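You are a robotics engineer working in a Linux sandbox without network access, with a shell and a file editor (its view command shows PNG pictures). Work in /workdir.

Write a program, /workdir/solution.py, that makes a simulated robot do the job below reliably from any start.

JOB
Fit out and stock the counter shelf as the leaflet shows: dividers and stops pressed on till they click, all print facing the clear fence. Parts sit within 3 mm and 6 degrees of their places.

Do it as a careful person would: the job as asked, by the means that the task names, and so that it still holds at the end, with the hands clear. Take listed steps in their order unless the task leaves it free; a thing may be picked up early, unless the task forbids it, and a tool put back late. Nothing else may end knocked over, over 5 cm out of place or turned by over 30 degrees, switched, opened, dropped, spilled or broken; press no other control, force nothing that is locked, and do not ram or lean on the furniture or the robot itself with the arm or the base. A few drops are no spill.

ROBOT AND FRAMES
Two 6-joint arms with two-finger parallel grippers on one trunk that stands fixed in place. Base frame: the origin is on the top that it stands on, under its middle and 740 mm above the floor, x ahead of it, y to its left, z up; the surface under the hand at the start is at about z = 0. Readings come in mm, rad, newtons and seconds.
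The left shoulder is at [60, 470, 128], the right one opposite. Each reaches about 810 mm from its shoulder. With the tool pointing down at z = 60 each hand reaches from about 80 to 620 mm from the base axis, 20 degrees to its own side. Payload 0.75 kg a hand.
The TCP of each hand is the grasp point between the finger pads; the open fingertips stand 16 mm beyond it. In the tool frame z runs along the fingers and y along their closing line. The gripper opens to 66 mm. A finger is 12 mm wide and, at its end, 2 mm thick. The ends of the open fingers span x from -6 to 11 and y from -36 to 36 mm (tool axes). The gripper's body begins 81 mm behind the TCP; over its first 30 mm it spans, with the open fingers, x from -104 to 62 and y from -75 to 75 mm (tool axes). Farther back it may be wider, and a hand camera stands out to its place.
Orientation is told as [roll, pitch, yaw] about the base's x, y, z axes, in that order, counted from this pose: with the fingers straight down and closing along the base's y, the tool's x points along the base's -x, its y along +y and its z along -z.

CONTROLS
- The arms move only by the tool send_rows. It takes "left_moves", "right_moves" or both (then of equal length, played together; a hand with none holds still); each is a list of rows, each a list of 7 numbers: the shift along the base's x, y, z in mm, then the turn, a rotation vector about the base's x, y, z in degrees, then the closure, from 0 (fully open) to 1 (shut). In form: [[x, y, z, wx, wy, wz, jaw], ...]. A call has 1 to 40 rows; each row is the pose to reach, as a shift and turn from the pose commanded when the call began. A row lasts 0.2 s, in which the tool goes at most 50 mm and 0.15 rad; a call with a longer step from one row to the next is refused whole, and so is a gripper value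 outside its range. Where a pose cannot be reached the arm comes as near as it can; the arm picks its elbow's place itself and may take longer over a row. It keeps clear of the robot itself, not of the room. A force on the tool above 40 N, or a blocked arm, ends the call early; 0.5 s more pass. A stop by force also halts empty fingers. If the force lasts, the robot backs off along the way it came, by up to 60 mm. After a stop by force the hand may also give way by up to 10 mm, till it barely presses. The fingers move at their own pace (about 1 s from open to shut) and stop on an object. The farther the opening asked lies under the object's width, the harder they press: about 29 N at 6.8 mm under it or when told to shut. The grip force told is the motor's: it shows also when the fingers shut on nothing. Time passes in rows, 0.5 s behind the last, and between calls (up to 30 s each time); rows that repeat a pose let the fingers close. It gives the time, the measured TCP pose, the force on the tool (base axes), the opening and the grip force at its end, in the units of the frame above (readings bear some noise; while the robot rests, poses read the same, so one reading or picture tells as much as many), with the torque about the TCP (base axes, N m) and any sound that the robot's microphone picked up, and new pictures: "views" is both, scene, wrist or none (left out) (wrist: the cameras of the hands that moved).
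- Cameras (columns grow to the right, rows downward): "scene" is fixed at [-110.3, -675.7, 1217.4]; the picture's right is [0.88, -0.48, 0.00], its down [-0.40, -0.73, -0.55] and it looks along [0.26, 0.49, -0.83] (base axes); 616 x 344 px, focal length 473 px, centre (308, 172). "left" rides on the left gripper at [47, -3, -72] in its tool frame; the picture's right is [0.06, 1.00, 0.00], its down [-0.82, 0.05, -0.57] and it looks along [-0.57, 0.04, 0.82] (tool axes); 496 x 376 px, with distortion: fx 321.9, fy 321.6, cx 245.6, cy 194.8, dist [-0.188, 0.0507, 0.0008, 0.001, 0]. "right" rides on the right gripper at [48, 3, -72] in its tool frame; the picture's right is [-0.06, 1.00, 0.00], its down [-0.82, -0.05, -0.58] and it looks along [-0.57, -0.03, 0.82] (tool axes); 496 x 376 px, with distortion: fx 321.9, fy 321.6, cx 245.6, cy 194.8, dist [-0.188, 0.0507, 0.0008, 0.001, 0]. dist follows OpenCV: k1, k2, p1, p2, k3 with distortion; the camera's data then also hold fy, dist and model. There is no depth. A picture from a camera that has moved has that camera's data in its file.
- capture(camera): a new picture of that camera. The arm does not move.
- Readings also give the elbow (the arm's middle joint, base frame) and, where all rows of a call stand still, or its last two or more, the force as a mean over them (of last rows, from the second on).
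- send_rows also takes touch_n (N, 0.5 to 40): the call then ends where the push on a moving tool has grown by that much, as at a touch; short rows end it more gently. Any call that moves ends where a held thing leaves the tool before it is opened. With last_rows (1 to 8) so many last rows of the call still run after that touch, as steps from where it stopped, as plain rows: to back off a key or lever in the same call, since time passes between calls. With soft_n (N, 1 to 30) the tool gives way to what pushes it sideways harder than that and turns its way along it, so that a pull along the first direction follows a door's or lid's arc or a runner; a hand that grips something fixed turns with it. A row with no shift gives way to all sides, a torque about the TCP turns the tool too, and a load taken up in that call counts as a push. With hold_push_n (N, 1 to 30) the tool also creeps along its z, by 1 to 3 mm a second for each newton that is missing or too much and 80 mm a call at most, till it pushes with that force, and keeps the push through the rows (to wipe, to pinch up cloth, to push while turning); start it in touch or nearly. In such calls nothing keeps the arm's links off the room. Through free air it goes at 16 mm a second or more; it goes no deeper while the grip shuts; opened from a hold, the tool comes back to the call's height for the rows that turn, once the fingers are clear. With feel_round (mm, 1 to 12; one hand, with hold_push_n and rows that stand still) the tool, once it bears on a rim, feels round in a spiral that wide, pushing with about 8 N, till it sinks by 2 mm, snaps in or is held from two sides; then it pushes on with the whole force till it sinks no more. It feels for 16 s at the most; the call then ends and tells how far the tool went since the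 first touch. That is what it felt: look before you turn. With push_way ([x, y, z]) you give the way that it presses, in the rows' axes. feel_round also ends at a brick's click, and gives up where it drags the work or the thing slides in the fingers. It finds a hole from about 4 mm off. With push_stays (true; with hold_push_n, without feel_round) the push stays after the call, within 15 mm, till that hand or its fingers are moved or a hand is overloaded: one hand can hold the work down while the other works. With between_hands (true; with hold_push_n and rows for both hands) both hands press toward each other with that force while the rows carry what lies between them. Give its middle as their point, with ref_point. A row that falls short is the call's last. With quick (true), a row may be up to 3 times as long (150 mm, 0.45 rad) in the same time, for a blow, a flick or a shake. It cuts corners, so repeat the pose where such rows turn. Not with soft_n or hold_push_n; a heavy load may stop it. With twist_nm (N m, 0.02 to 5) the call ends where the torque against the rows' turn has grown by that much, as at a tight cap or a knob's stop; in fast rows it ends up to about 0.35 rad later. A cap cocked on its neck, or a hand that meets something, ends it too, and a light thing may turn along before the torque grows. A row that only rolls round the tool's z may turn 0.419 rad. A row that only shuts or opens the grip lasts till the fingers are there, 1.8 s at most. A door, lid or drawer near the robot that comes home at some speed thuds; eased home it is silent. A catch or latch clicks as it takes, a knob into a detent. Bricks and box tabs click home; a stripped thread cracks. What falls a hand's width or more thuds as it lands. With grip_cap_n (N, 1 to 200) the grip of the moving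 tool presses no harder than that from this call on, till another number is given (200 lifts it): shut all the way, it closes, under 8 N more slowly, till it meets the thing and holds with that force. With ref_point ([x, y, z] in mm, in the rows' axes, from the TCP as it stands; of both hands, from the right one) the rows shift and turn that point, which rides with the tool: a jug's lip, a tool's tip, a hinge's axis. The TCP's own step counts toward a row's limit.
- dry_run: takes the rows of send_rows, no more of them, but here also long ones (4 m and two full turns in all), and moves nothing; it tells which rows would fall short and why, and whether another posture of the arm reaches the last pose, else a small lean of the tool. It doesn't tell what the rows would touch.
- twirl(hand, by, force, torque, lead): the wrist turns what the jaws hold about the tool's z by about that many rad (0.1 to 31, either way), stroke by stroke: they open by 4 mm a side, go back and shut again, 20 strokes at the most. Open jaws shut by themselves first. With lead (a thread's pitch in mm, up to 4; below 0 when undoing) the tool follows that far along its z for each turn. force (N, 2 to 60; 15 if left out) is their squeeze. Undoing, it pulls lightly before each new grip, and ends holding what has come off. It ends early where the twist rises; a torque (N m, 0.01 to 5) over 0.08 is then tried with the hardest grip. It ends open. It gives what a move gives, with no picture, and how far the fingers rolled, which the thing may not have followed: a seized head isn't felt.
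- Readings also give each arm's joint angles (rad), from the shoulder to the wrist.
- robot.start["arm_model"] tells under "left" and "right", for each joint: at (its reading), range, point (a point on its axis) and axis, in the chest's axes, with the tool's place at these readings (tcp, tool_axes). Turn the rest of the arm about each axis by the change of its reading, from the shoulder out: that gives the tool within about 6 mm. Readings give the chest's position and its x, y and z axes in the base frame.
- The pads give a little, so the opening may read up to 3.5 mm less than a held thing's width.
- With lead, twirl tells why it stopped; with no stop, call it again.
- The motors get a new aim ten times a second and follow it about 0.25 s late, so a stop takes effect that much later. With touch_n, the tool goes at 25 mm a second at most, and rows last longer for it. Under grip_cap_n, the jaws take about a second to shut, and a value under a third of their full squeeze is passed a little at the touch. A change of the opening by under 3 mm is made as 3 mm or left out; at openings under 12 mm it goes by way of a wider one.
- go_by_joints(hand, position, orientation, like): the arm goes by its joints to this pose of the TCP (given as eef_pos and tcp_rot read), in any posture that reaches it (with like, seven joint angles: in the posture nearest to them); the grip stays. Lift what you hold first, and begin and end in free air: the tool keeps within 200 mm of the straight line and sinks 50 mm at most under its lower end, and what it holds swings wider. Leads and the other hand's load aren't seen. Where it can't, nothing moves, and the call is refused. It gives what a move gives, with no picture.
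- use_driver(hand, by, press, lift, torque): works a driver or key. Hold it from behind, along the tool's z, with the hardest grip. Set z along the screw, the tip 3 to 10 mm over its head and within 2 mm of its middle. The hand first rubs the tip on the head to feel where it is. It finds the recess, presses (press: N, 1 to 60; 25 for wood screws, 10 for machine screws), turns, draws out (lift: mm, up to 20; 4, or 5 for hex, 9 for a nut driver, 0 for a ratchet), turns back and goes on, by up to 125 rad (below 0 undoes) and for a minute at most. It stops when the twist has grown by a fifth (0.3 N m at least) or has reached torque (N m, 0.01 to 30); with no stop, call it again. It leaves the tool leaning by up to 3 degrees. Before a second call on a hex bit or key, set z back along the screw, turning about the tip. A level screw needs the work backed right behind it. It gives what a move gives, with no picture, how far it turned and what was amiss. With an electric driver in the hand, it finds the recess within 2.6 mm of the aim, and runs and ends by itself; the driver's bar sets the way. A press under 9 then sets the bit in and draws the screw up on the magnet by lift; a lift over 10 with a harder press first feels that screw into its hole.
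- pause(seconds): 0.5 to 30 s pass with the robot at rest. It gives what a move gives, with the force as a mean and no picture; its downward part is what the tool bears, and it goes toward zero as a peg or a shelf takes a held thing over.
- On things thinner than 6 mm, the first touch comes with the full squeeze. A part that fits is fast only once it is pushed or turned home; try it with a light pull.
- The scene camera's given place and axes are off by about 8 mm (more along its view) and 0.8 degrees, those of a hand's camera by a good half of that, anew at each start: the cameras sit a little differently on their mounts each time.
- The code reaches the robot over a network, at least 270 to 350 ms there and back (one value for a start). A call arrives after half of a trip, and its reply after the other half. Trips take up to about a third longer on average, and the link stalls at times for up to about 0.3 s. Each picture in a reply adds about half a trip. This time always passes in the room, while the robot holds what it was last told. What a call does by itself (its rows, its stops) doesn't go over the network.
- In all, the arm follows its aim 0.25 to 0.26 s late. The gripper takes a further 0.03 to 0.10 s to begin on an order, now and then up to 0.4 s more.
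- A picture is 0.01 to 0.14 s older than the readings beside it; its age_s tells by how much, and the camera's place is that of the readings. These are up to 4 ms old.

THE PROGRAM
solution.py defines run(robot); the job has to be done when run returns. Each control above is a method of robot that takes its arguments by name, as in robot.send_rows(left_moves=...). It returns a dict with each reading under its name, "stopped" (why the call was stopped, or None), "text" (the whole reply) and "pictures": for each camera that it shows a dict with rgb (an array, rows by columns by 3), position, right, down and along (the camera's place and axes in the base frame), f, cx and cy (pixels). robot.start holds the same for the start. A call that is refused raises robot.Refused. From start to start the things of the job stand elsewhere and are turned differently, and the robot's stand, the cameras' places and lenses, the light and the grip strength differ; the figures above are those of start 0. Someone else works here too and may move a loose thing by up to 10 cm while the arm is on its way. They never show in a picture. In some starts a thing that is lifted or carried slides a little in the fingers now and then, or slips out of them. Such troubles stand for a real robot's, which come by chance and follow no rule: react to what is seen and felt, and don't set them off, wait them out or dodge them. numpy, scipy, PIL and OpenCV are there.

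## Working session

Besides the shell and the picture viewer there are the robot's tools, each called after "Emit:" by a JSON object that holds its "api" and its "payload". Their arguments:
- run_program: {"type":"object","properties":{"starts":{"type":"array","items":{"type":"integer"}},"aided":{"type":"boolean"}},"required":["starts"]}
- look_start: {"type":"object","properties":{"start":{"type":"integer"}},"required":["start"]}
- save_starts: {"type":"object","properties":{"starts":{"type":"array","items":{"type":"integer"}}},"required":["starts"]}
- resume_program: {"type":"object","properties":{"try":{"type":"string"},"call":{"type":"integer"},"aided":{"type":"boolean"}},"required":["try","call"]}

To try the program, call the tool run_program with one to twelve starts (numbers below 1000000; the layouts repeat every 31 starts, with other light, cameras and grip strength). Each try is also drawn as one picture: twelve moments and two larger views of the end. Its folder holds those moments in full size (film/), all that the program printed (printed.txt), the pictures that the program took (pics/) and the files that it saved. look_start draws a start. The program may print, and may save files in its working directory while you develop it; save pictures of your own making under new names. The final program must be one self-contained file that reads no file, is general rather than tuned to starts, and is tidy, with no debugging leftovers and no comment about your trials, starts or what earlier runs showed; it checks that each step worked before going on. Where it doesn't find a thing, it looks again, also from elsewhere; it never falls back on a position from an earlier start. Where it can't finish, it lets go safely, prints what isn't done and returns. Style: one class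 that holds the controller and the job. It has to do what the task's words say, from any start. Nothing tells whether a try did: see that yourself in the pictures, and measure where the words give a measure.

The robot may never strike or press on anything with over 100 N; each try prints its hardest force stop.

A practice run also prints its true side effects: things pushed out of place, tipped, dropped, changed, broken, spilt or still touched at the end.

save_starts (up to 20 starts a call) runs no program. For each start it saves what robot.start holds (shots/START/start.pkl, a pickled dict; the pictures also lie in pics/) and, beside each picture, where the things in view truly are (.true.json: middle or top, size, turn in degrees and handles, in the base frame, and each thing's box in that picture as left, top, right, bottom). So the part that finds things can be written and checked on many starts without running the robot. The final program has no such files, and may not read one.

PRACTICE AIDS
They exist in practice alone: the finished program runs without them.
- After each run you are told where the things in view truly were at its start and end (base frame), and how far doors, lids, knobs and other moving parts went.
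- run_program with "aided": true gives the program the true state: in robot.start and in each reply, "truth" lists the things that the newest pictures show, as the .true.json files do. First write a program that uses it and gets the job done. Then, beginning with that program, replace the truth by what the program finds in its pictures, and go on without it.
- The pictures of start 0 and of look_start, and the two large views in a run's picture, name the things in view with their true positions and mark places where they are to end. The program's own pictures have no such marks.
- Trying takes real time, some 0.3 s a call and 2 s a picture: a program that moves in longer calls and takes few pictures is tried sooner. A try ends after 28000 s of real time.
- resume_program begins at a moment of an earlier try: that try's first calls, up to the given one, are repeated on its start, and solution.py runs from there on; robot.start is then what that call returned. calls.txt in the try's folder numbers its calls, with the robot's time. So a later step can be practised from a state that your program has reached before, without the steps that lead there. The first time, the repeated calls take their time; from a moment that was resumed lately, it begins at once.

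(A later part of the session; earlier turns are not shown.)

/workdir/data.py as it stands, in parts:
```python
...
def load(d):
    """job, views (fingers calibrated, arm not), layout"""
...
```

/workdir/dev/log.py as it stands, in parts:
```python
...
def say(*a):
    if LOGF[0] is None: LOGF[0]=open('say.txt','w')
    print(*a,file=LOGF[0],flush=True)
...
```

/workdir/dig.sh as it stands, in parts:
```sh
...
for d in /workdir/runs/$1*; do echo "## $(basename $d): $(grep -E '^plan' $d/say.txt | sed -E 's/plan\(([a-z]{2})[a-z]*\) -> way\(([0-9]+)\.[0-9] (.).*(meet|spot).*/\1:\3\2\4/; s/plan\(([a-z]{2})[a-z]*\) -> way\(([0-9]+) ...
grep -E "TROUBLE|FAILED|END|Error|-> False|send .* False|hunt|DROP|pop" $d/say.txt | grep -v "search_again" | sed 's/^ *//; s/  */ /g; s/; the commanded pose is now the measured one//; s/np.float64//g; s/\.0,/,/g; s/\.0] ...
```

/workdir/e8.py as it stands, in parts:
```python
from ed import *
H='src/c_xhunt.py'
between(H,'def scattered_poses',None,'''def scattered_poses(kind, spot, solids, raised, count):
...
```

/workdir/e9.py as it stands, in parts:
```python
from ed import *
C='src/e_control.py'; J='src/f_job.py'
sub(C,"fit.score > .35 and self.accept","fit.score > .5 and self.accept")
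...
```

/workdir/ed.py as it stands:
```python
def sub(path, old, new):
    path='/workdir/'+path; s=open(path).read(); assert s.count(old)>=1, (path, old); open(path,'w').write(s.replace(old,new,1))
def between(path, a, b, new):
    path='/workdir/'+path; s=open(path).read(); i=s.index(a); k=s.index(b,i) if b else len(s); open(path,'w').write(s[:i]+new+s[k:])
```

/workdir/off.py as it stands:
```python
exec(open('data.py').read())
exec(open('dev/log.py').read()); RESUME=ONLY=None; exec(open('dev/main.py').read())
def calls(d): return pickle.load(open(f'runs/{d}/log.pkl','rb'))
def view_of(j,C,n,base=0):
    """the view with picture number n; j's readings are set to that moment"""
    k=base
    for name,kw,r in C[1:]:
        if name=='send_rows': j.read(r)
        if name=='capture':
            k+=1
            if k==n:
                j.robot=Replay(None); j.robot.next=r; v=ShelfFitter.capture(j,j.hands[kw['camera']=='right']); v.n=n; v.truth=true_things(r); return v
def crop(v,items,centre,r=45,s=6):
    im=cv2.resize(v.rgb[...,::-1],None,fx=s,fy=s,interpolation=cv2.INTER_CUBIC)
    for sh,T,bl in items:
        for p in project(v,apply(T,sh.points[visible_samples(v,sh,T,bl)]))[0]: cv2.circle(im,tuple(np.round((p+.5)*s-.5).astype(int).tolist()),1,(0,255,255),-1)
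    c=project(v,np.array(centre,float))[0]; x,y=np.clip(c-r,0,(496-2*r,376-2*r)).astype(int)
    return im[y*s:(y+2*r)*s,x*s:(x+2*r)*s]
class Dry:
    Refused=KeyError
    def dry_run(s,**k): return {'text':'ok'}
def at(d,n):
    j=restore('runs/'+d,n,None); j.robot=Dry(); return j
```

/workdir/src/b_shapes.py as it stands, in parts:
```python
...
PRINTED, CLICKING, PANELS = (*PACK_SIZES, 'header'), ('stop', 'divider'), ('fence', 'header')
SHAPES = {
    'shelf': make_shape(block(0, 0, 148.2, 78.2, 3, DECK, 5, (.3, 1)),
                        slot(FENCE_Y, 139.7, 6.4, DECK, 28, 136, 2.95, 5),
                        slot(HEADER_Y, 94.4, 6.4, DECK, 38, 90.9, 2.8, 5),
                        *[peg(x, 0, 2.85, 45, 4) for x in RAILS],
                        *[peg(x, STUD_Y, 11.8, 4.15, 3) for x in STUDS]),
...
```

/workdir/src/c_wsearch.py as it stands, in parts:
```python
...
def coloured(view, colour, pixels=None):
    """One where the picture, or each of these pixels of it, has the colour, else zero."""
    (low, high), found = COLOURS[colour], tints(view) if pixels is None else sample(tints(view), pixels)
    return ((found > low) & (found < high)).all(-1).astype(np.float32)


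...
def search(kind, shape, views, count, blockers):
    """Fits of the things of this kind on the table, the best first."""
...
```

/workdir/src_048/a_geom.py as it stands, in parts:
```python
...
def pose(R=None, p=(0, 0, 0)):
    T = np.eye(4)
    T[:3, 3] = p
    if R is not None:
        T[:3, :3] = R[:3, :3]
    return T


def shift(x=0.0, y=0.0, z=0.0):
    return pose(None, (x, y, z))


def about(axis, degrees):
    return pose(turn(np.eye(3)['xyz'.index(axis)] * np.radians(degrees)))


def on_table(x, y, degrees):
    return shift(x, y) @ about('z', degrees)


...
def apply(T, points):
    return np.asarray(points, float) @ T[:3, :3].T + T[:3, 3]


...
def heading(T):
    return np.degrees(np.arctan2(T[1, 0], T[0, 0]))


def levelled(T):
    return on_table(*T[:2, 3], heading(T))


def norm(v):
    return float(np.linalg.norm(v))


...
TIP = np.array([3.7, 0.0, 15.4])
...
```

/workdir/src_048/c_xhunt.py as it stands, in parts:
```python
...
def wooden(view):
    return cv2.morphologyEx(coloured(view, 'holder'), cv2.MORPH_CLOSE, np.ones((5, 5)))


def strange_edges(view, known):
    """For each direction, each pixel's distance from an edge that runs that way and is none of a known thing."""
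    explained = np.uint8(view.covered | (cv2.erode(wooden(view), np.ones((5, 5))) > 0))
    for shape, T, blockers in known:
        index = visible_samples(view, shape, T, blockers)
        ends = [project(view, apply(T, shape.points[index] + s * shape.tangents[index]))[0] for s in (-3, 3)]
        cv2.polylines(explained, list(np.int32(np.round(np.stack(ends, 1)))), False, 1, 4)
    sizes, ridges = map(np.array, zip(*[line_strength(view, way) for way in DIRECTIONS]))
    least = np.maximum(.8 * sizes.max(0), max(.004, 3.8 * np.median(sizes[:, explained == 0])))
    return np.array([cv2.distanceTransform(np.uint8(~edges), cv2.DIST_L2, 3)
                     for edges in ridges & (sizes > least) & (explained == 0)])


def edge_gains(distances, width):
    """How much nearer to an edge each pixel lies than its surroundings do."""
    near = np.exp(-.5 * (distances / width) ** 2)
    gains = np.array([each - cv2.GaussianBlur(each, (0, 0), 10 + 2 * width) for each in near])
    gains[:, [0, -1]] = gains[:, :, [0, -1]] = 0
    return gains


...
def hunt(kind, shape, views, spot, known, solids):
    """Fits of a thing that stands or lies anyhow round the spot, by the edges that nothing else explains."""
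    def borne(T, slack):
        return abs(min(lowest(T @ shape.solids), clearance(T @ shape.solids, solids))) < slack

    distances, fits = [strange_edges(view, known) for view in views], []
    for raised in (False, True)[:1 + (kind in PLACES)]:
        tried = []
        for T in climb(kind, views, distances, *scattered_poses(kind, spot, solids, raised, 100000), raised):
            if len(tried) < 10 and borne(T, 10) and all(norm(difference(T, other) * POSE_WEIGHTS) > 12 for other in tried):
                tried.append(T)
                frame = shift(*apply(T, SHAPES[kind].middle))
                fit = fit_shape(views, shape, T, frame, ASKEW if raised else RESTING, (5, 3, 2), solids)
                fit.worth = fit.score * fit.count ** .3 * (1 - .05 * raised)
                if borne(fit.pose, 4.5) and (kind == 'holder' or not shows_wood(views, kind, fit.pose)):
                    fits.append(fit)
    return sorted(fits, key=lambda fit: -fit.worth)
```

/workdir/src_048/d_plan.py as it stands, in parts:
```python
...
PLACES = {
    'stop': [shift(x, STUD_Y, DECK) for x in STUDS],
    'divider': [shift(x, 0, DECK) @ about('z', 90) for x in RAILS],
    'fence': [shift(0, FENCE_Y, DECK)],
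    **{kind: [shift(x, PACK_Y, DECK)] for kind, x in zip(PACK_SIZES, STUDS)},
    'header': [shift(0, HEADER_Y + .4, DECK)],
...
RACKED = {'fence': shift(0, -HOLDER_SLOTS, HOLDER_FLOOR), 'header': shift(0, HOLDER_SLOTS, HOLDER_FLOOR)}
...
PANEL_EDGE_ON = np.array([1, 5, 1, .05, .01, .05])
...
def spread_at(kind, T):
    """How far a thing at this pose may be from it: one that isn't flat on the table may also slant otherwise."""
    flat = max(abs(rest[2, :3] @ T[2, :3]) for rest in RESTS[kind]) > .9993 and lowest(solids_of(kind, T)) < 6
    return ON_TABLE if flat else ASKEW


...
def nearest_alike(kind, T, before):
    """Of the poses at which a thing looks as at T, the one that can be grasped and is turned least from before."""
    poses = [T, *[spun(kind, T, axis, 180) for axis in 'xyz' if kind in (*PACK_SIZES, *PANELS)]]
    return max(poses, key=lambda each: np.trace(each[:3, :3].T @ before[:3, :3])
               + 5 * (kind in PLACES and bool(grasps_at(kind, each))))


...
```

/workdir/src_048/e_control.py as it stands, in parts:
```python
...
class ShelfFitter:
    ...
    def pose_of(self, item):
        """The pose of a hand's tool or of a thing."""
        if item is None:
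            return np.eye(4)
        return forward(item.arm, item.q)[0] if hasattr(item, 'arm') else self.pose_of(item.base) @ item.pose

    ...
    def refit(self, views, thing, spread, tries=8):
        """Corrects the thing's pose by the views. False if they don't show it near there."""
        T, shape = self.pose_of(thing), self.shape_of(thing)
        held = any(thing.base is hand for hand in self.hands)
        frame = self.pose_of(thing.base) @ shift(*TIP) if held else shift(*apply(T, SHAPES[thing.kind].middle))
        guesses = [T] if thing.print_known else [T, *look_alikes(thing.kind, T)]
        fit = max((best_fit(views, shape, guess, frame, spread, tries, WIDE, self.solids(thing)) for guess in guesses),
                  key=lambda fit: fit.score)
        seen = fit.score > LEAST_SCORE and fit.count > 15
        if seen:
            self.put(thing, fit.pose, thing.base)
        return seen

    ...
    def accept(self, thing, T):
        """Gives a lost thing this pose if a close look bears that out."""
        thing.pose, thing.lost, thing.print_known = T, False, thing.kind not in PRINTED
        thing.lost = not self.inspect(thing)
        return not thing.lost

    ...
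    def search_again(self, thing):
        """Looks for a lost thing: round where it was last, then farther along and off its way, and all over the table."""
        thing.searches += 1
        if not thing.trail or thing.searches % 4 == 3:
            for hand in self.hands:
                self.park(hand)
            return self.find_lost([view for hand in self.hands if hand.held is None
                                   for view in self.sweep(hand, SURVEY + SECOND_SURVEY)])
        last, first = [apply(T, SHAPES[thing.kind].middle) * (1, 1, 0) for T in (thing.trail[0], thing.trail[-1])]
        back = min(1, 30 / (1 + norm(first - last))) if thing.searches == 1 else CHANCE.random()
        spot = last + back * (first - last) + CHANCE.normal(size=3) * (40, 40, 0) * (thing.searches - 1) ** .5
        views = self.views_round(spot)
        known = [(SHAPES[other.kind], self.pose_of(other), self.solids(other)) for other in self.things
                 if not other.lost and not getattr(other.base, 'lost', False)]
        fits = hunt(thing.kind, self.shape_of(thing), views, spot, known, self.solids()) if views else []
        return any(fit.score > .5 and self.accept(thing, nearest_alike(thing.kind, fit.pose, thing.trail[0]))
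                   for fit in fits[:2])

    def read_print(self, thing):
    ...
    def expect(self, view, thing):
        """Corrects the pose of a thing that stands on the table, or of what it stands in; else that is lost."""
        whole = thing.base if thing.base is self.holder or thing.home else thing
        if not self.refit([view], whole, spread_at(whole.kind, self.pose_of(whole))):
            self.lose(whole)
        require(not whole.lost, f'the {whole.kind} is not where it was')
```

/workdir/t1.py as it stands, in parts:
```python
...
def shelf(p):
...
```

View /workdir/v/a.png

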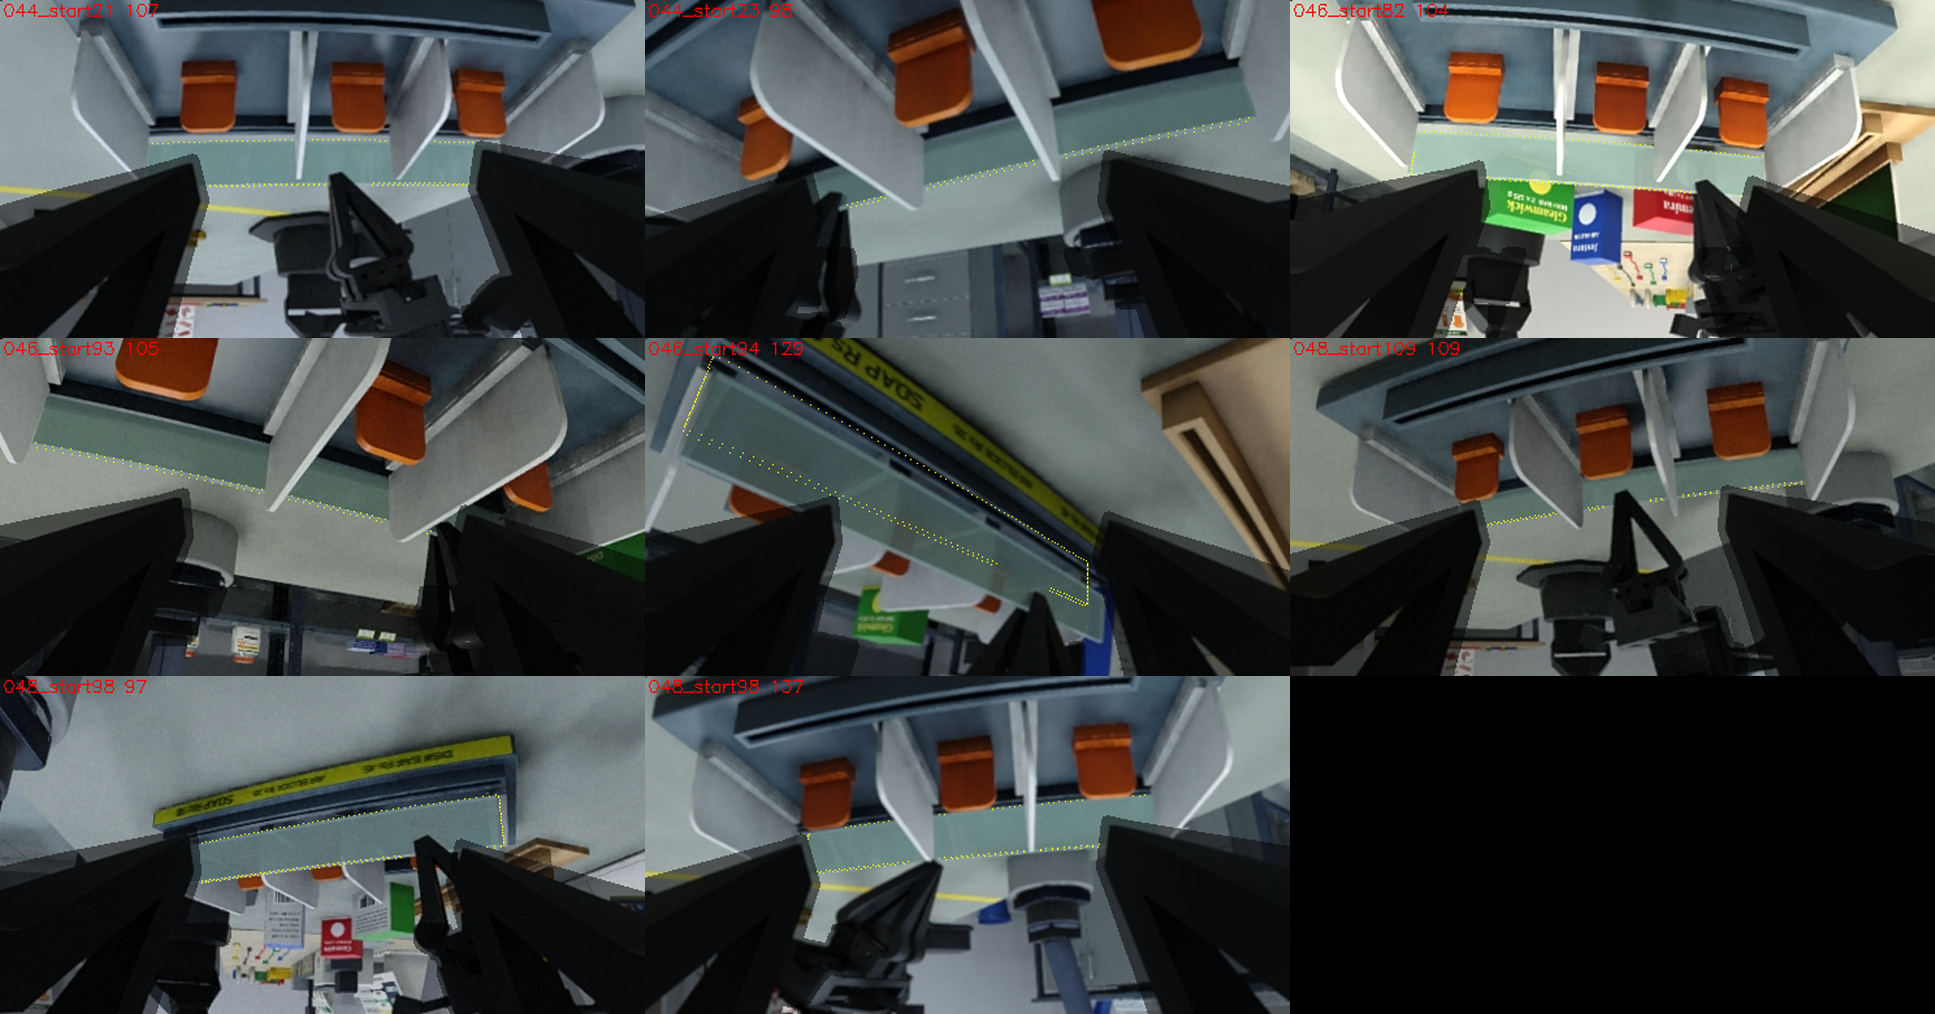

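```bash
cd /workdir && grep -H "hunt hunt.*fence" runs/0[34]*/say.txt | sed -E 's/:.*hunt (hunt[0-9]+.pkl).*TRUE/ \1/; s/say.txt//' | cut -c1-120; cat dev/drop.py; python3 - <<'EOF'
from ed import *
sub('src/c_xhunt.py','''def strange_edges(view, known):
    """For each direction, each pixel's distance from an edge that runs that way and is none of a known thing."""
    explained = np.uint8(view.covered | (cv2.erode(wooden(view), np.ones((5, 5))) > 0))
''','''def strange_edges(view, known, colour):
    """For each direction, each pixel's distance from an edge that runs that way and is none of a known thing."""
    explained = np.uint8(view.covered | (cv2.erode(wooden(view), np.ones((5, 5))) > 0))
    fitting = cv2.dilate(cv2.erode(coloured(view, colour), np.ones((3, 3))), np.ones((7, 7))) > 0 if colour else True
''')
sub('src/c_xhunt.py',"ridges & (sizes > least) & (explained == 0)])","ridges & (sizes > least) & (explained == 0) & fitting])")
sub('src/c_xhunt.py',"strange_edges(view, known) for","strange_edges(view, known, shape.colour) for")
EOF
cat > s4.py <<'EOF'
from off import *
import re
jobs=[]
for f in sorted(glob.glob('runs/0[34]*/say.txt')):
    for l in open(f):
        if m:=re.search(r'hunt (hunt\d+.pkl) fence.*?\d+s (.*) TRUE (.*)',l): jobs.append((f[:-7]+m[1],m[2],m[3]))
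for f,old,true in jobs[int(sys.argv[1])::2]:
    kind,shape,views,spot,known,solids=pickle.load(open(f,'rb'))
    fits=hunt(kind,SHAPES[kind],views,spot,known,solids)
    print(f[5:],[(apply(x.pose,SHAPES[kind].middle).round().astype(int).tolist(),int(np.degrees(np.arccos(min(1,x.pose[2,2])))),round(float(x.score),2)) for x in fits[:2]],'TRUE',true,'OLD',old.replace('np.float64','').replace('.0','')[:40],flush=True)
EOF
timeout 560 python3 s4.py 0 > o0.txt & timeout 560 python3 s4.py 1 > o1.txt; wait; sort o0.txt o1.txt
```

```text
runs/037_start7/ hunt111.pkl [([104.0, -109.0, 2.0], 90)]
runs/037_start7/ hunt115.pkl []
runs/038_start7/ hunt102.pkl [([437.0, -260.0, 17.0], 0)]
runs/046_start94/ hunt114.pkl [([426.0, -87.0, 17.0], 0)]
runs/046_start94/ hunt121.pkl [([426.0, -89.0, 17.0], 0)]
runs/048_start116/ hunt116.pkl [([387.0, -142.0, 34.0], 4)]
runs/048_start116/ hunt120.pkl [([387.0, -142.0, 34.0], 4)]
runs/048_start116/ hunt172.pkl [([387.0, -142.0, 34.0], 4)]
runs/048_start116/ hunt176.pkl [([387.0, -142.0, 34.0], 4)]
runs/048_start116/ hunt185.pkl [([387.0, -142.0, 34.0], 4)]
runs/048_start116/ hunt189.pkl [([387.0, -142.0, 34.0], 4)]
runs/048_start116/ hunt240.pkl [([387.0, -142.0, 34.0], 4)]
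runs/048_start116/ hunt245.pkl [([387.0, -142.0, 34.0], 4)]
runs/048_start116/ hunt249.pkl [([387.0, -142.0, 34.0], 4)]
runs/048_start116/ hunt258.pkl [([387.0, -142.0, 34.0], 4)]
runs/048_start98/ hunt144.pkl [([186.0, -126.0, 38.0], 25)]
runs/048_start98/ hunt153.pkl [([188.0, -128.0, 35.0], 17)]
runs/048_start98/ hunt157.pkl [([188.0, -128.0, 35.0], 17)]
runs/048_start98/ hunt207.pkl [([188.0, -128.0, 35.0], 17)]
runs/048_start98/ hunt222.pkl [([188.0, -128.0, 35.0], 15)]
# dev only: test harness that opens the fingers in mid-carry, to exercise the recovery
DROPS=dict(stop=0,divider=0,fence=0,green=0,blue=0,red=0,header=0)
_instrument=instrument
def instrument(j,rec,stop_at=None):
    _instrument(j,rec); rng=np.random.default_rng(int(abs(j.hands[0].camera[0,3])*1e4)%9999+SEED); left=dict(DROPS); trv=j.travel
    def travel(hand,goal):
        th=hand.held
        if not th or left[th.kind]<=0 or rng.random()>1.8: return trv(hand,goal)
        left[th.kind]-=1; real=rec.r.send_rows; key=f'{hand.name}_moves'
        def fake(**kw):
            rows=[list(r) for r in kw[key]]; k=int(rng.integers(min(DROP_FROM,len(rows)-1),max(2,min(len(rows),DROP_TO)))); jaw=float(max(0,1-(hand.opening+14)/66))
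            if th.kind in TIPPED:
                ax=j.pose_of(hand)[:3,0]*(1,1,0); ax=ax/norm(ax)*rng.choice([-1,1]); r0=rows[k]; R0=turn(np.radians(r0[3:6]))
                rows=rows[:k+1]+[[*r0[:3],*map(float,np.degrees(turn_vector(turn(R0@ax*np.radians(a))@R0))),1.0] for a in (7,14,21,28,35,35,35,35,35,35,35)]; k+=8
            rows=rows[:k+4]
            for r in rows[k:]: r[6]=jaw
            rows+=[rows[-1][:6]+[1.0]]*3
            r=dict(real(**{**kw,key:rows})); r['stopped']='test drop'; say('   DROP',th.kind,'row',k,'of',len(kw[key]),r.get('heard'),r[f'{hand.name}_opening'],[(t['centre'],t['yaw'],t['tilt']) for t in true_things(r) if KIND.get(t['name'])==th.kind]); return r
        rec.send_rows=lambda **kw:(lambda r:(rec.calls.append(('send_rows',kw,r)),r)[1])(fake(**kw))
        try: return trv(hand,goal)
        finally: del rec.send_rows
    j.travel=travel
TIPPED=('red','blue'); SEED=3; DROP_FROM=2; DROP_TO=5
037_start7/hunt111.pkl [([104, -109, 4], 90, 0.55), ([104, -109, 4], 89, 0.55)] TRUE [([104.0, -109.0, 2.0], 90)] OLD []
037_start7/hunt115.pkl [([172, -131, 36], 62, 0.83), ([102, -112, 3], 89, 0.54)] TRUE [] OLD [([461, -318, 23], 6, (0.77), 375), ([45
038_start7/hunt102.pkl [([439, -258, 21], 0, 0.63), ([439, -258, 21], 0, 0.63)] TRUE [([437.0, -260.0, 17.0], 0)] OLD [([439, -258, 21], 0, (0.73), 473), ([43
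046_start94/hunt114.pkl [([424, -83, 19], 0, 0.67), ([424, -83, 19], 0, 0.67)] TRUE [([426.0, -87.0, 17.0], 0)] OLD [([424, -83, 19], 0, (0.7), 741), ([424,
046_start94/hunt121.pkl [([425, -83, 22], 0, 0.57), ([425, -83, 22], 0, 0.57)] TRUE [([426.0, -89.0, 17.0], 0)] OLD [([425, -83, 22], 0, (0.59), 719), ([425
048_start116/hunt116.pkl [([388, -142, 36], 19, 0.33), ([386, -123, 43], 21, 0.29)] TRUE [([387.0, -142.0, 34.0], 4)] OLD []
048_start116/hunt120.pkl [([387, -143, 32], 8, 0.43), ([390, -147, 32], 19, 0.38)] TRUE [([387.0, -142.0, 34.0], 4)] OLD [([446, -124, 16], 0, (0.43), 330), ([44
048_start116/hunt172.pkl [([384, -136, 42], 12, 0.1), ([368, -136, 86], 21, 0.07)] TRUE [([387.0, -142.0, 34.0], 4)] OLD []
048_start116/hunt176.pkl [([389, -152, 37], 9, 0.2), ([389, -152, 37], 9, 0.19)] TRUE [([387.0, -142.0, 34.0], 4)] OLD [([384, -142, 45], 7, (0.52), 623), ([38
048_start116/hunt185.pkl [([385, -137, 44], 22, 0.34), ([388, -143, 36], 20, 0.34)] TRUE [([387.0, -142.0, 34.0], 4)] OLD []
048_start116/hunt189.pkl [([387, -144, 31], 8, 0.42), ([387, -140, 31], 8, 0.39)] TRUE [([387.0, -142.0, 34.0], 4)] OLD [([505, 7, 35], 12, (0.48), 438), ([446,
048_start116/hunt240.pkl [([389, -145, 32], 10, 0.36), ([399, -145, 23], 117, 0.26)] TRUE [([387.0, -142.0, 34.0], 4)] OLD [([397, -145, 28], 97, (0.51), 509), ([3
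048_start116/hunt245.pkl [([381, -156, 52], 23, 0.29), ([381, -181, 51], 21, 0.26)] TRUE [([387.0, -142.0, 34.0], 4)] OLD []
048_start116/hunt249.pkl [([386, -145, 58], 9, 0.1), ([279, 94, 2], 89, 0.06)] TRUE [([387.0, -142.0, 34.0], 4)] OLD [([388, -143, 35], 7, (0.67), 643), ([38
048_start116/hunt258.pkl [([388, -115, 38], 19, 0.32), ([388, -91, 39], 19, 0.31)] TRUE [([387.0, -142.0, 34.0], 4)] OLD []
048_start98/hunt144.pkl [([181, -123, 37], 24, 0.76), ([181, -123, 37], 24, 0.76)] TRUE [([186.0, -126.0, 38.0], 25)] OLD [([181, -123, 37], 24, (0.84), 518), ([1
048_start98/hunt153.pkl [([162, -128, 18], 87, 0.36), ([168, -123, 18], 92, 0.38)] TRUE [([188.0, -128.0, 35.0], 17)] OLD [([119, 128, 45], 79, (0.47), 381), ([16
048_start98/hunt157.pkl [([188, -119, 33], 11, 0.49), ([195, -114, 33], 11, 0.48)] TRUE [([188.0, -128.0, 35.0], 17)] OLD [([136, -147, 28], 93, (0.28), 465)]
048_start98/hunt207.pkl [([184, -124, 33], 17, 0.71), ([183, -124, 33], 16, 0.71)] TRUE [([188.0, -128.0, 35.0], 17)] OLD [([190, -123, 37], 18, (0.52), 415)]
048_start98/hunt222.pkl [([184, -124, 34], 15, 0.79), ([184, -124, 34], 15, 0.79)] TRUE [([188.0, -128.0, 35.0], 15)] OLD [([182, -122, 37], 13, (0.66), 547), ([1<string>:851: RuntimeWarning: overflow encountered in square
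<string>:851: RuntimeWarning: overflow encountered in square
```

```bash
cd /workdir && python3 - <<'EOF'
from ed import *
sub('src/c_xhunt.py',"np.exp(-.5 * (distances / width) ** 2)","np.exp(-.5 * np.minimum(distances / width, 9) ** 2)")
sub('src/e_control.py','''        return any(fit.score > .5 and self.accept(thing, nearest_alike(thing.kind, fit.pose, thing.trail[0]))
                   for fit in fits[:2])
''','''        guesses = [fit for fit in fits[:2] if fit.score > (.2 if SHAPES[thing.kind].colour else .5)]
        if thing.kind in PANELS:
            slots = self.holder.pose @ RACKED[thing.kind], self.shelf.pose @ PLACES[thing.kind][0]
            guesses += [Record(pose=shift(z=4) @ T, score=.5) for T in slots if norm(T[:3, 3] - last) < 90]
        return any(self.accept(thing, nearest_alike(thing.kind, guess.pose, thing.trail[0]))
                   for guess in sorted(guesses, key=lambda guess: -guess.score))
''')
sub('src/e_control.py','''        frame = self.pose_of(thing.base) @ shift(*TIP) if held else shift(*apply(T, SHAPES[thing.kind].middle))
''','''        level = shift(*apply(T, SHAPES[thing.kind].middle)) @ about('z', heading(T))
        frame = self.pose_of(thing.base) @ shift(*TIP) if held else level
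''')
sub('src/e_control.py','''        if not self.refit([view], whole, spread_at(whole.kind, self.pose_of(whole))):
''','''        spread = PANEL_EDGE_ON if whole.kind in PANELS else spread_at(whole.kind, self.pose_of(whole))
        if not self.refit([view], whole, spread):
''')
EOF
grep -n "levelled" src/*.py; ./mk.sh "('048_start116',512)" "('fence',)"
```

```text
src/a_geom.py:76:def levelled(T):
2484 lines
```

Emit:
{"api": "resume_program", "payload": {"try": "048_start116", "call": 512, "aided": true}}

```text
start 116: the program ran to its end; ended at 1083 s after 44 calls; force stops 0; side effects: none; picture: runs/049_start116/film.png
truly, at the start (base frame, mm): counter shelf middle [229.0, 72.0, 19.0], turned -89.0 degrees; front fence middle [387.0, -144.0, 25.0], turned -90.0 degrees; header board middle [435.0, -143.0, 76.0], turned -90.0 degrees; dish bar pack middle [262.0, -145.0, 34.0], turned -48.0 degrees; freshener pack middle [47.0, -201.0, 45.0], turned -157.0 degrees; rose soap pack middle [250.0, -297.0, 38.0], turned 142.0 degrees; lane divider middle [188.0, 263.0, 28.0], turned -92.0 degrees; lane divider middle [334.0, 266.0, 28.0], turned -108.0 degrees; lane divider middle [311.0, 335.0, 28.0], turned -70.0 degrees; lane divider middle [245.0, 430.0, 28.0], turned -83.0 degrees; back stop middle [428.0, 42.0, 6.0], turned -11.0 degrees; back stop middle [363.0, 157.0, 6.0], turned 89.0 degrees; back stop middle [435.0, 254.0, 6.0], turned -120.0 degrees; figure three tile middle [345.0, 543.0, 35.0], turned -90.0 degrees; figure four tile middle [275.0, 567.0, 35.0], turned -90.0 degrees; figure one tile middle [345.0, 591.0, 35.0], turned -90.0 degrees
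truly, at the end (base frame, mm): counter shelf middle [229.0, 72.0, 19.0], turned -89.0 degrees; front fence middle [165.0, 71.0, 35.0], turned -89.0 degrees; header board middle [437.0, -143.0, 76.0], turned -90.0 degrees; dish bar pack middle [262.0, -145.0, 34.0], turned -48.0 degrees; freshener pack middle [47.0, -201.0, 45.0], turned -157.0 degrees; rose soap pack middle [245.0, -368.0, 38.0], turned 139.0 degrees; lane divider middle [231.0, -61.0, 46.0], turned -89.0 degrees; lane divider middle [227.0, 205.0, 46.0], turned 91.0 degrees; lane divider middle [229.0, 96.0, 46.0], turned -89.0 degrees; lane divider middle [230.0, 28.0, 46.0], turned -89.0 degrees; back stop middle [230.0, 62.0, 39.0], turned -89.0 degrees; back stop middle [229.0, 151.0, 39.0], turned 91.0 degrees; back stop middle [231.0, -17.0, 39.0], turned -89.0 degrees; figure three tile middle [345.0, 543.0, 35.0], turned -90.0 degrees; figure one tile middle [345.0, 591.0, 35.0], turned -90.0 degrees; figure four tile middle [275.0, 567.0, 35.0], turned -90.0 degrees
Trouble: a fence was not found.
Not done: 1 x green, 1 x blue, 1 x red, 1 x header.
```

```bash
cd /workdir && cut -c1-170 runs/049_start116/say.txt | grep -v "register\|glide\|settle" | head -30; python3 - <<'EOF'
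from ed import *
sub('src/a_geom.py','''def levelled(T):
    return on_table(*T[:2, 3], heading(T))


''','')
EOF
./mk.sh "('048_start98',414)" "('fence',)"
```

```text
survey() #512 t974 r0
== fence #512
  TROUBLE a fence was not found
recover() #512 t974 r0
  refit holder v119r 0.82/519 [-0.  -0.1 -0.1] [-0.   0.  -0.1] 
  search_again(fence) #514 t978 r2
    hunt hunt120.pkl fence [ 378.1 -122.9    0. ] 8s [([388.0, -145.0, 32.0], 11, np.float64(0.23), 637), ([383.0, -164.0, 50.0], 33, np.float64(0.15), 640)] TRUE [([387.
    refit fence v123r 0.80/152 [0.2 1.2 4.3] [ 4.3 -1.3  0.6] 
  search_again() -> True
== fence #525
plan(fence) -> way(11.5 rightg(x75 c5.6) > rightg(x75 c5.6))
pick_up(right fence g(x75 c5.6)) #525 t1015 r24
  refit fence v124r 0.67/59 [-0.7  0.  -0.2] [ 0.1 -0.3 -0.4] 
  refit fence v125r 0.70/66 [-0.5  0.  -0.1] [0.  1.  0.1] 
insert(right [  0 -64  18]) #534 t1034 r29
  refit shelf v126r 0.72/531 [-1.6  0.1 -0.3] [-0.3  0.5 -0.2] 
  refit fence v126r 0.82/35 [0.1 0.  0.6] [ 0.2  0.  -0.1] 
  measure None [  1.7 -60.4  99.1] [ 1.8 -0.1  0.3] true [ -2. -60.  99.] yaw 0 tilt 2
  refit fence v127l 0.72/209 [-0.2  3.5 -0.3] [-1.1  1.9  0.1] 
  panel [ -1.2 -61.4  96.7] tilt 1.3 true [ -1.1 -61.   97. ] yaw 0 tilt 2
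  refit shelf v129r 0.72/290 [-0.7  0.6  1.1] [ 0.  -0.4  0. ] 
  refit fence v129r 0.76/177 [-0.1 -0.1  0.7] [ 0.1  0.4 -0.3] 
  measure view128 [  0.2 -63.5  54.7] [-1.2  0.1 -0.1] true [ -0.1 -63.   55. ] yaw 0 tilt 2
    press (7, 0) [ 0.5 -1.4  4.3] yaw 0.22 F [0.  7.3 4. ]
  enter(right [  0 -64  18] 0) -> True
    refit shelf v131r 0.64/236 [-0.  -0.4 -0.6] [ 0.3  0.5 -0.1] 
    refit fence v131r 0.65/134 [ 0.4 -0.1  0.4] [ 0.8  0.2 -0.2] 
    measure view130 [  0.4 -65.1  34.6] [0.2 0.1 0. ] true [ -0.1 -65.   35. ] yaw 0 tilt 2
  push_home(right [  0 -64  18] ) -> True
    refit fence v132l 0.70/174 [-0.3  0.  -0.6] [-0.1  0.2  0.3] 
2480 lines
```

Emit:
{"api": "resume_program", "payload": {"try": "048_start98", "call": 414, "aided": true}}

```text
start 98: the program ran to its end; ended at 921 s after 33 calls; force stops 0; side effects: none; picture: runs/050_start98/film.png
truly, at the start (base frame, mm): counter shelf middle [217.0, -178.0, 19.0], turned -144.0 degrees; front fence middle [427.0, -311.0, 25.0], turned -92.0 degrees; header board middle [475.0, -313.0, 76.0], turned -92.0 degrees; dish bar pack middle [341.0, -405.0, 34.0], turned 71.0 degrees; freshener pack middle [201.0, -405.0, 45.0], turned 14.0 degrees; rose soap pack middle [337.0, -614.0, 38.0], turned -142.0 degrees; lane divider middle [294.0, 8.0, 28.0], turned -88.0 degrees; lane divider middle [286.0, 48.0, 28.0], turned -96.0 degrees; lane divider middle [283.0, 102.0, 28.0], turned -92.0 degrees; lane divider middle [228.0, 145.0, 28.0], turned -104.0 degrees; back stop middle [426.0, 180.0, 6.0], turned -30.0 degrees; back stop middle [437.0, -95.0, 6.0], turned 40.0 degrees; back stop middle [424.0, 78.0, 6.0], turned -90.0 degrees; panel holder middle [451.0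, -312.0, 13.0], turned -92.0 degrees; figure three tile middle [395.0, 293.0, 35.0], turned -90.0 degrees; figure four tile middle [325.0, 317.0, 35.0], turned -90.0 degrees
truly, at the end (base frame, mm): counter shelf middle [217.0, -178.0, 19.0], turned -144.0 degrees; front fence middle [179.0, -126.0, 35.0], turned 36.0 degrees; header board middle [474.0, -311.0, 76.0], turned -93.0 degrees; dish bar pack middle [341.0, -405.0, 34.0], turned 71.0 degrees; freshener pack middle [201.0, -405.0, 45.0], turned 14.0 degrees; rose soap pack middle [337.0, -614.0, 38.0], turned -142.0 degrees; lane divider middle [110.0, -256.0, 46.0], turned 36.0 degrees; lane divider middle [181.0, -204.0, 46.0], turned 36.0 degrees; lane divider middle [236.0, -163.0, 46.0], turned 36.0 degrees; lane divider middle [324.0, -99.0, 46.0], turned 36.0 degrees; back stop middle [146.0, -231.0, 39.0], turned -144.0 degrees; back stop middle [281.0, -132.0, 39.0], turned -143.0 degrees; back stop middle [209.0, -184.0, 39.0], turned -143.0 degrees; figure seven tile middle [395.0, 437.0, 35.0], turned -90.0 degrees; rupee tile middle [325.0, 413.0, 35.0], turned -90.0 degrees; figure nine tile middle [395.0, 389.0, 35.0], turned -90.0 degrees
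Not done: 1 x green, 1 x blue, 1 x red, 1 x header.
```

```bash
cd /workdir && cat > s5.py <<'EOF'
import re,glob,sys,numpy as np,collections
np.set_printoptions(precision=1,suppress=True,formatter={'float':lambda x:f'{x:5.1f}'})
S={'green':(-78.6,-32.5),'blue':(10,-32.5),'red':(88.7,-32.5),'header':(0,66.8),'fence':(0,-64.1)}
D=collections.defaultdict(list)
for d in sorted(sum([glob.glob(f'runs/{a}*') for a in sys.argv[1:]],[])):
    ph=''
    for l in open(d+'/say.txt'):
        if m:=re.match(r'(review|insert)\(',l): ph=m[1]
        if m:=re.search(r'sits_right\((\w+) .*-> (\w+) \[([^\]]*)\] true \[([^\]]*)\]',l):
            e=np.array(m[3].split(),float); t=np.array(m[4].split(),float)
            if m[1] in S and m[2]: D[m[1],ph].append(np.r_[e[:2]-(t[:2]-S[m[1]]),e[2],t[:2]-S[m[1]],m[2]=='False'])
for k,v in sorted(D.items()):
    v=np.array(v); print(k,len(v),'err mean',v[:,:3].mean(0),'sd',v[:,:3].std(0),'true mean',v[:,3:5].mean(0),'sd',v[:,3:5].std(0),'max',np.hypot(v[:,3],v[:,4]).max().round(1),'false',int(v[:,5].sum()))
EOF
python3 s5.py 046 047 048; grep -A12 "^review" runs/048_start112/say.txt | cut -c1-150 | head -40
```

```text
('blue', 'insert') 29 err mean [ -0.1   0.2  -0.1] sd [  1.2   0.6   0.3] true mean [  0.0  -0.4] sd [  1.0   1.0] max 4.6 false 2
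('blue', 'review') 61 err mean [ -0.2  -0.5  -1.1] sd [  0.5   0.9   0.5] true mean [ -0.1  -0.3] sd [  0.7   0.6] max 1.9 false 9
('fence', 'insert') 27 err mean [  0.1  -0.0  -0.5] sd [  0.8   0.7   0.5] true mean [  0.0   0.2] sd [  0.7   0.4] max 1.5 false 0
('green', 'insert') 28 err mean [ -0.1   0.1  -0.0] sd [  0.6   0.7   0.3] true mean [  0.2  -0.0] sd [  1.0   0.9] max 2.4 false 1
('green', 'review') 55 err mean [ -0.0  -0.0  -0.7] sd [  1.0   0.7   0.6] true mean [  0.3   0.0] sd [  0.9   0.9] max 2.3 false 3
('header', 'insert') 25 err mean [ -0.3   1.0   0.0] sd [  1.0   1.1   0.9] true mean [  0.1  -0.7] sd [  0.5   0.9] max 3.1 false 0
('header', 'review') 25 err mean [ -0.4   1.0   0.2] sd [  0.9   0.8   0.9] true mean [  0.1  -0.7] sd [  0.5   0.9] max 3.1 false 0
('red', 'insert') 33 err mean [  0.1  -0.2  -0.1] sd [  0.5   0.8   0.3] true mean [ -0.1  -0.3] sd [  0.8   1.2] max 3.3 false 6
('red', 'review') 53 err mean [  0.2  -0.1  -1.2] sd [  0.4   0.8   0.6] true mean [ -0.1  -0.0] sd [  0.8   1.1] max 3.3 false 1
review() #593 t1139 r869
    register(view136 shelf) -> True 0.77/1077
    refit green v136l 0.86/158 [ 0.1 -0.6 -0.8] [-0.   0.3 -0.2] 
  sits_right(green [-79 -32  18] ) -> True [ 0.  -0.9 -0.8] true [-78.  -32.8  52. ] yaw 0 tilt 0
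    register(view137 shelf) -> True 0.69/1127
    refit blue v137l 0.93/142 [-1.6 -1.9 -1.1] [ 0.3 -0.  -0. ] 
  sits_right(blue [ 10 -32  18] ) -> False [-1.3 -2.5 -1.5] true [  9.4 -32.7  63. ] yaw 0 tilt 0
    register(view137 shelf) -> True 0.70/1106
    register(view138 shelf) -> True 0.68/1099
    refit blue v137l 0.77/291 [-0.4  0.  -0.4] [ 0.4 -0.5 -0.3] 
  sits_right(blue [ 10 -32  18] ) -> True [-0.3 -0.2 -0.8] true [  9.4 -32.7  63. ] yaw 0 tilt 0
    register(view139 shelf) -> True 0.72/922
    refit red v139l 0.84/146 [ 1.9 -0.4 -1.8] [0.6 1.3 1.6] 
--
review() #662 t1298 r1021
    register(view156 shelf) -> True 0.71/696
    refit header v156r 0.87/177 [-0.3  0.8 -0. ] [ 0.3 -0.2  0.2] 
  sits_right(header [ 0 67 18] ) -> True [-0.2  0.6  0.2] true [-0.1 65.5 86. ] yaw 0 tilt 0
    register(view157 shelf) -> True 0.69/921
    refit green v157r 0.87/142 [ 0.1  1.1 -0.5] [ 0.5 -0.4  0.6] 
  sits_right(green [-79 -32  18] ) -> True [-0.   0.6 -1.2] true [-78.  -32.8  52. ] yaw 0 tilt 0
    register(view158 shelf) -> True 0.66/1087
    refit blue v158r 0.88/151 [-0.3 -0.1 -0.8] [-0.1 -0.3 -0.2] 
  sits_right(blue [ 10 -32  18] ) -> True [-0.4 -0.4 -1.6] true [  9.4 -32.7  63. ] yaw 0 tilt 0
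    register(view159 shelf) -> True 0.65/922
    refit red v159r 0.83/147 [ 0.7  1.3 -1.4] [ 0.4  0.3 -0.9] 
  sits_right(red [ 89 -32  18] ) -> True [ 0.6  1.4 -2.1] true [ 89.9 -30.4  56. ] yaw 1 tilt 0
```

```bash
cd /workdir && cat acc.py; for r in 046 047 048; do python3 acc.py $r; done | cut -c1-200; for d in runs/04[678]*; do grep "sits_right(header" $d/say.txt | tail -1 | sed 's/.*true//'; done | tr '\n' ';'
```

```text
import sys,glob
from off import *
np.set_printoptions(precision=1)
errs=[]
for d in sorted(sum([glob.glob(f'runs/{a}*') for a in sys.argv[1:]],[])):
    try: C=calls(d[5:])
    except Exception: continue
    last={}
    for n,k,r in C:
        for t in true_things(r): last[t['name']]=t
    if 'counter shelf' not in last: continue
    S=true_pose(last['counter shelf']); out=[]
    for name,kind in KIND.items():
        if kind in PRINTED or kind=='fence':
            t=last[name]; e=apply(inverse(S),t['centre'])-apply(PLACES[kind][0],SHAPES[kind].middle); y=(t['yaw']-last['counter shelf']['yaw']+90)%180-90
            out.append(f'{kind} {e[:2]} {y:.1f}'); errs.append((kind,*e,y))
    print(d[5:],' | '.join(out))
for kind in (*PRINTED,'fence'):
    e=np.array([x[1:] for x in errs if x[0]==kind and abs(x[3])<5]); print(kind,len(e),'mean',e.mean(0),'sd',e.std(0),'max',np.linalg.norm(e[:,:2],axis=1).max().round(1))
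046_start51 fence [0.3 0.5] 0.0 | header [-0.  -0.1] 0.0 | green [-1.3  0.7] 0.0 | blue [0.3 1. ] 0.0 | red [-0.5  1.6] -1.0
046_start82 fence [-0.5  0.1] 0.0 | header [-0.9 -1.1] 0.0 | green [-1.2  1.3] 0.0 | blue [-0.8 -0.2] 0.0 | red [-1.2 -0.3] 0.0
046_start90 fence [-0.6 -0.4] -1.0 | header [ 0.4 -1.3] 0.0 | green [0.5 0.6] 0.0 | blue [ 0.2 -1.1] 0.0 | red [ 0.4 -1.7] -1.0
046_start93 fence [0.  0.1] 0.0 | header [ 0.  -0.8] 0.0 | green [0.6 0.5] 0.0 | blue [0.  0.5] 0.0 | red [0.3 0.5] 0.0
046_start94 fence [-0.7  1. ] 0.0 | header [-0.5 -0.7] 0.0 | green [ 0.2 -0.6] 0.0 | blue [-1.3 -0.1] 0.0 | red [-0.9  0.1] 0.0
046_start95 fence [ 0.2 -0.3] 0.0 | header [ 1.  -0.8] 0.0 | green [-0.7 -0.1] -1.0 | blue [0.1 0.4] 0.0 | red [-1.2 -0.2] 0.0
046_start96 fence [-0.7 -0.2] 0.0 | header [0.9 1.6] 0.0 | green [ 0.5 -0.3] 0.0 | blue [-0.7 -0.3] 0.0 | red [-0.8 -2.1] -1.0
046_start97 fence [-0.   0.1] 0.0 | header [ 0.  -0.8] 0.0 | green [ 0.6 -0.5] 1.0 | blue [-0.  -0.5] 0.0 | red [ 0.3 -0.5] -1.0
green 8 mean [-0.1  0.2 -0.   0. ] sd [0.8 0.6 0.  0.5] max 1.8
blue 8 mean [-0.3 -0.  -0.   0. ] sd [0.5 0.6 0.  0. ] max 1.3
red 8 mean [-0.4 -0.3  0.5 -0.5] sd [0.6 1.1 0.  0.5] max 2.2
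header 8 mean [ 0.1 -0.5  0.5  0. ] sd [0.6 0.9 0.  0. ] max 1.8
fence 8 mean [-0.3  0.1 -0.  -0.1] sd [0.4 0.4 0.  0.3] max 1.2
047_start100 fence [0.  0.1] 0.0 | header [-1.  -0.8] 0.0 | green [-1.4  1.5] 0.0 | blue [-1.  -0.5] 0.0 | red [-0.7 -0.5] 0.0
047_start101 fence [0.  0.1] 0.0 | header [ 0.  -0.8] 0.0 | green [ 0.6 -1.5] 0.0 | blue [ 0.  -0.5] 1.0 | red [ 1.3 -0.5] 0.0
047_start102 fence [0.  0.1] 0.0 | header [ 0.  -0.8] 0.0 | green [-0.4 -0.5] 0.0 | blue [0.  0.5] 0.0 | red [ 0.3 -0.5] 0.0
047_start103 fence [ 0.2 -0.1] 0.0 | header [-275.2 -308.6] -17.0 | green [ 1.4 -1.3] 0.0 | blue [ 0.1 -1.3] 0.0 | red [-0.5 -0.4] 0.0
047_start104 fence [-0.4  0. ] 0.0 | header [ 0.5 -0.7] 0.0 | green [ 0.8 -0.5] 0.0 | blue [-0.7 -1. ] 0.0 | red [-0.3 -0.2] 0.0
047_start105 fence [0.1 0.5] 0.0 | header [-176.2 -372.2] -8.0 | green [0.3 0.1] 0.0 | blue [-0.5 -0.1] 0.0 | red [ 0.6 -0.2] 0.0
047_start106 fence [1.  0.4] 0.0 | header [ 0.1 -0.5] 0.0 | green [ 0.4 -0.7] 1.0 | blue [-0.8  0.6] 0.0 | red [0.9 3.2] 0.0
047_start108 fence [-0.4  0. ] 0.0 | header [ 0.5 -0.7] 0.0 | green [ 1.7 -1.5] 1.0 | blue [-0.7 -0. ] 0.0 | red [-0.2  0.8] 1.0
047_start99 fence [-0.   0.3] 0.0 | header [-0.3 -1. ] 0.0 | green [ 1.9 -0.9] 1.0 | blue [ 0.4 -1.3] 0.0 | red [0.3 1. ] 0.0
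green 9 mean [ 0.6 -0.6 -0.   0.3] sd [1.  0.9 0.  0.5] max 2.3
blue 9 mean [-0.4 -0.4 -0.   0.1] sd [0.5 0.7 0.  0.3] max 1.4
red 9 mean [0.2 0.3 0.5 0.1] sd [0.6 1.2 0.  0.3] max 3.3
header 7 mean [-0.  -0.8  0.5  0. ] sd [0.5 0.1 0.  0. ] max 1.3
fence 9 mean [ 0.1  0.2 -0.   0. ] sd [0.4 0.2 0.  0. ] max 1.0
048_start103 fence [ 0.2 -0.1] 0.0 | header [0.1 1.5] 0.0 | green [ 0.4 -1. ] 0.0 | blue [ 0.4 -0.3] 0.0 | red [-0.8 -1.3] 0.0
048_start105 fence [0.1 1.1] 0.0 | header [0.6 0.1] 0.0 | green [0.1 1.7] 0.0 | blue [1.5 0. ] 0.0 | red [-0.1 -0.4] 0.0
048_start107 fence [-1.2 -0.5] 0.0 | header [-0.4 -1. ] 0.0 | green [-0.7 -0.1] 0.0 | blue [-0.5 -0.4] 0.0 | red [-1.2 -0.2] 0.0
048_start109 fence [-0.3  0.4] 0.0 | header [ 0.3 -3.1] 0.0 | green [-0.7 -0.7] 0.0 | blue [-0.2 -0.6] 0.0 | red [-0.4  0.1] -1.0
048_start110 fence [-1.3  0.3] 0.0 | header [ 0.8 -0.9] 0.0 | green [0.6 1. ] 0.0 | blue [-0.9 -1.7] -1.0 | red [-0.8 -0.7] 0.0
048_start111 fence [1.  0.1] 0.0 | header [ 0.  -0.8] 0.0 | green [-0.4  0.5] 0.0 | blue [ 1.  -0.5] 0.0 | red [ 1.3 -0.5] 0.0
048_start112 fence [ 0.7 -0.2] 0.0 | header [-0.1 -1.3] 0.0 | green [ 0.6 -0.3] 0.0 | blue [-0.6 -0.2] 0.0 | red [1.2 2.1] 1.0
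048_start113 fence [1.4 0.6] 0.0 | header [ 1.  -0.6] 0.0 | green [1.  0.8] 0.0 | blue [1.1 0.2] 0.0 | red [-0.2 -0.1] 1.0
048_start114 fence [-0.  0.] 0.0 | header [-0.1 -0.5] 0.0 | green [ 0.5 -0.6] 0.0 | blue [ 0.1 -0. ] 0.0 | red [-0.6 -0.5] 0.0
048_start115 fence [1.4 0.1] 0.0 | header [-0.5 -0.7] 0.0 | green [1.1 1.4] 0.0 | blue [ 0.8 -1. ] 1.0 | red [0.1 1.1] 0.0
048_start116 fence [216.7 218.3] 0.0 | header [218.6 135.4] -1.0 | green [296.1  61.7] 41.0 | blue [ 259.8 -154.2] -68.0 | red [351.5  40.8] 48.0
048_start98 fence [-5.9  6.6] 0.0 | header [-129.7  191.9] 51.0 | green [111.7 289. ] 35.0 | blue [136.4 206.7] -22.0 | red [ 70.5 455.8] 2.0
green 10 mean [ 0.2  0.3 -0.   0. ] sd [0.6 0.9 0.  0. ] max 1.8
blue 10 mean [ 0.3 -0.4 -0.   0. ] sd [0.8 0.5 0.  0.4] max 1.9
red 10 mean [-0.2 -0.   0.5  0.1] sd [0.8 0.9 0.  0.5] max 2.4
header 10 mean [ 0.2 -0.7  0.5  0. ] sd [0.5 1.1 0.  0. ] max 3.2
fence 12 mean [17.7 18.9 -0.1  0. ] sd [60.  60.2  0.3  0. ] max 307.6
 [-0.  66.7 86. ] yaw 0 tilt 0; [-0.9 65.7 86. ] yaw 0 tilt 0; [ 0.4 65.5 86. ] yaw 0 tilt 0; [ 0. 66. 86.] yaw 0 tilt 0; [-0.5 66.1 86. ] yaw 0 tilt 0; [ 1. 66. 86.] yaw 0 tilt 0; [ 0.9 68.4 86. ] yaw 0 tilt 2; [ 0. 66. 86.] yaw 0 tilt 0; [-1. 66. 86.] yaw 0 tilt 0; [ 0. 66. 86.] yaw 0 tilt 0; [ 0. 66. 86.] yaw 0 tilt 0; [ 0.5 66.1 86. ] yaw 0 tilt 0; [ 0.1 66.3 86. ] yaw 0 tilt 0; [ 0.5 66.1 86. ] yaw 0 tilt 0; [-0.3 65.8 86. ] yaw 0 tilt 0; [ 0.1 68.3 86. ] yaw 0 tilt 2; [ 0.6 66.9 86. ] yaw 0 tilt 0; [-0.4 65.8 86. ] yaw 0 tilt 0; [ 0.3 63.7 86. ] yaw 0 tilt 2; [ 0.8 65.9 86. ] yaw 0 tilt 0; [ 0. 66. 86.] yaw 0 tilt 0; [-0.1 65.5 86. ] yaw 0 tilt 0; [ 1.  66.2 86. ] yaw 0 tilt 0; [-0.1 66.3 86. ] yaw 0 tilt 0; [-0.5 66.1 86. ] yaw 0 tilt 0;
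```

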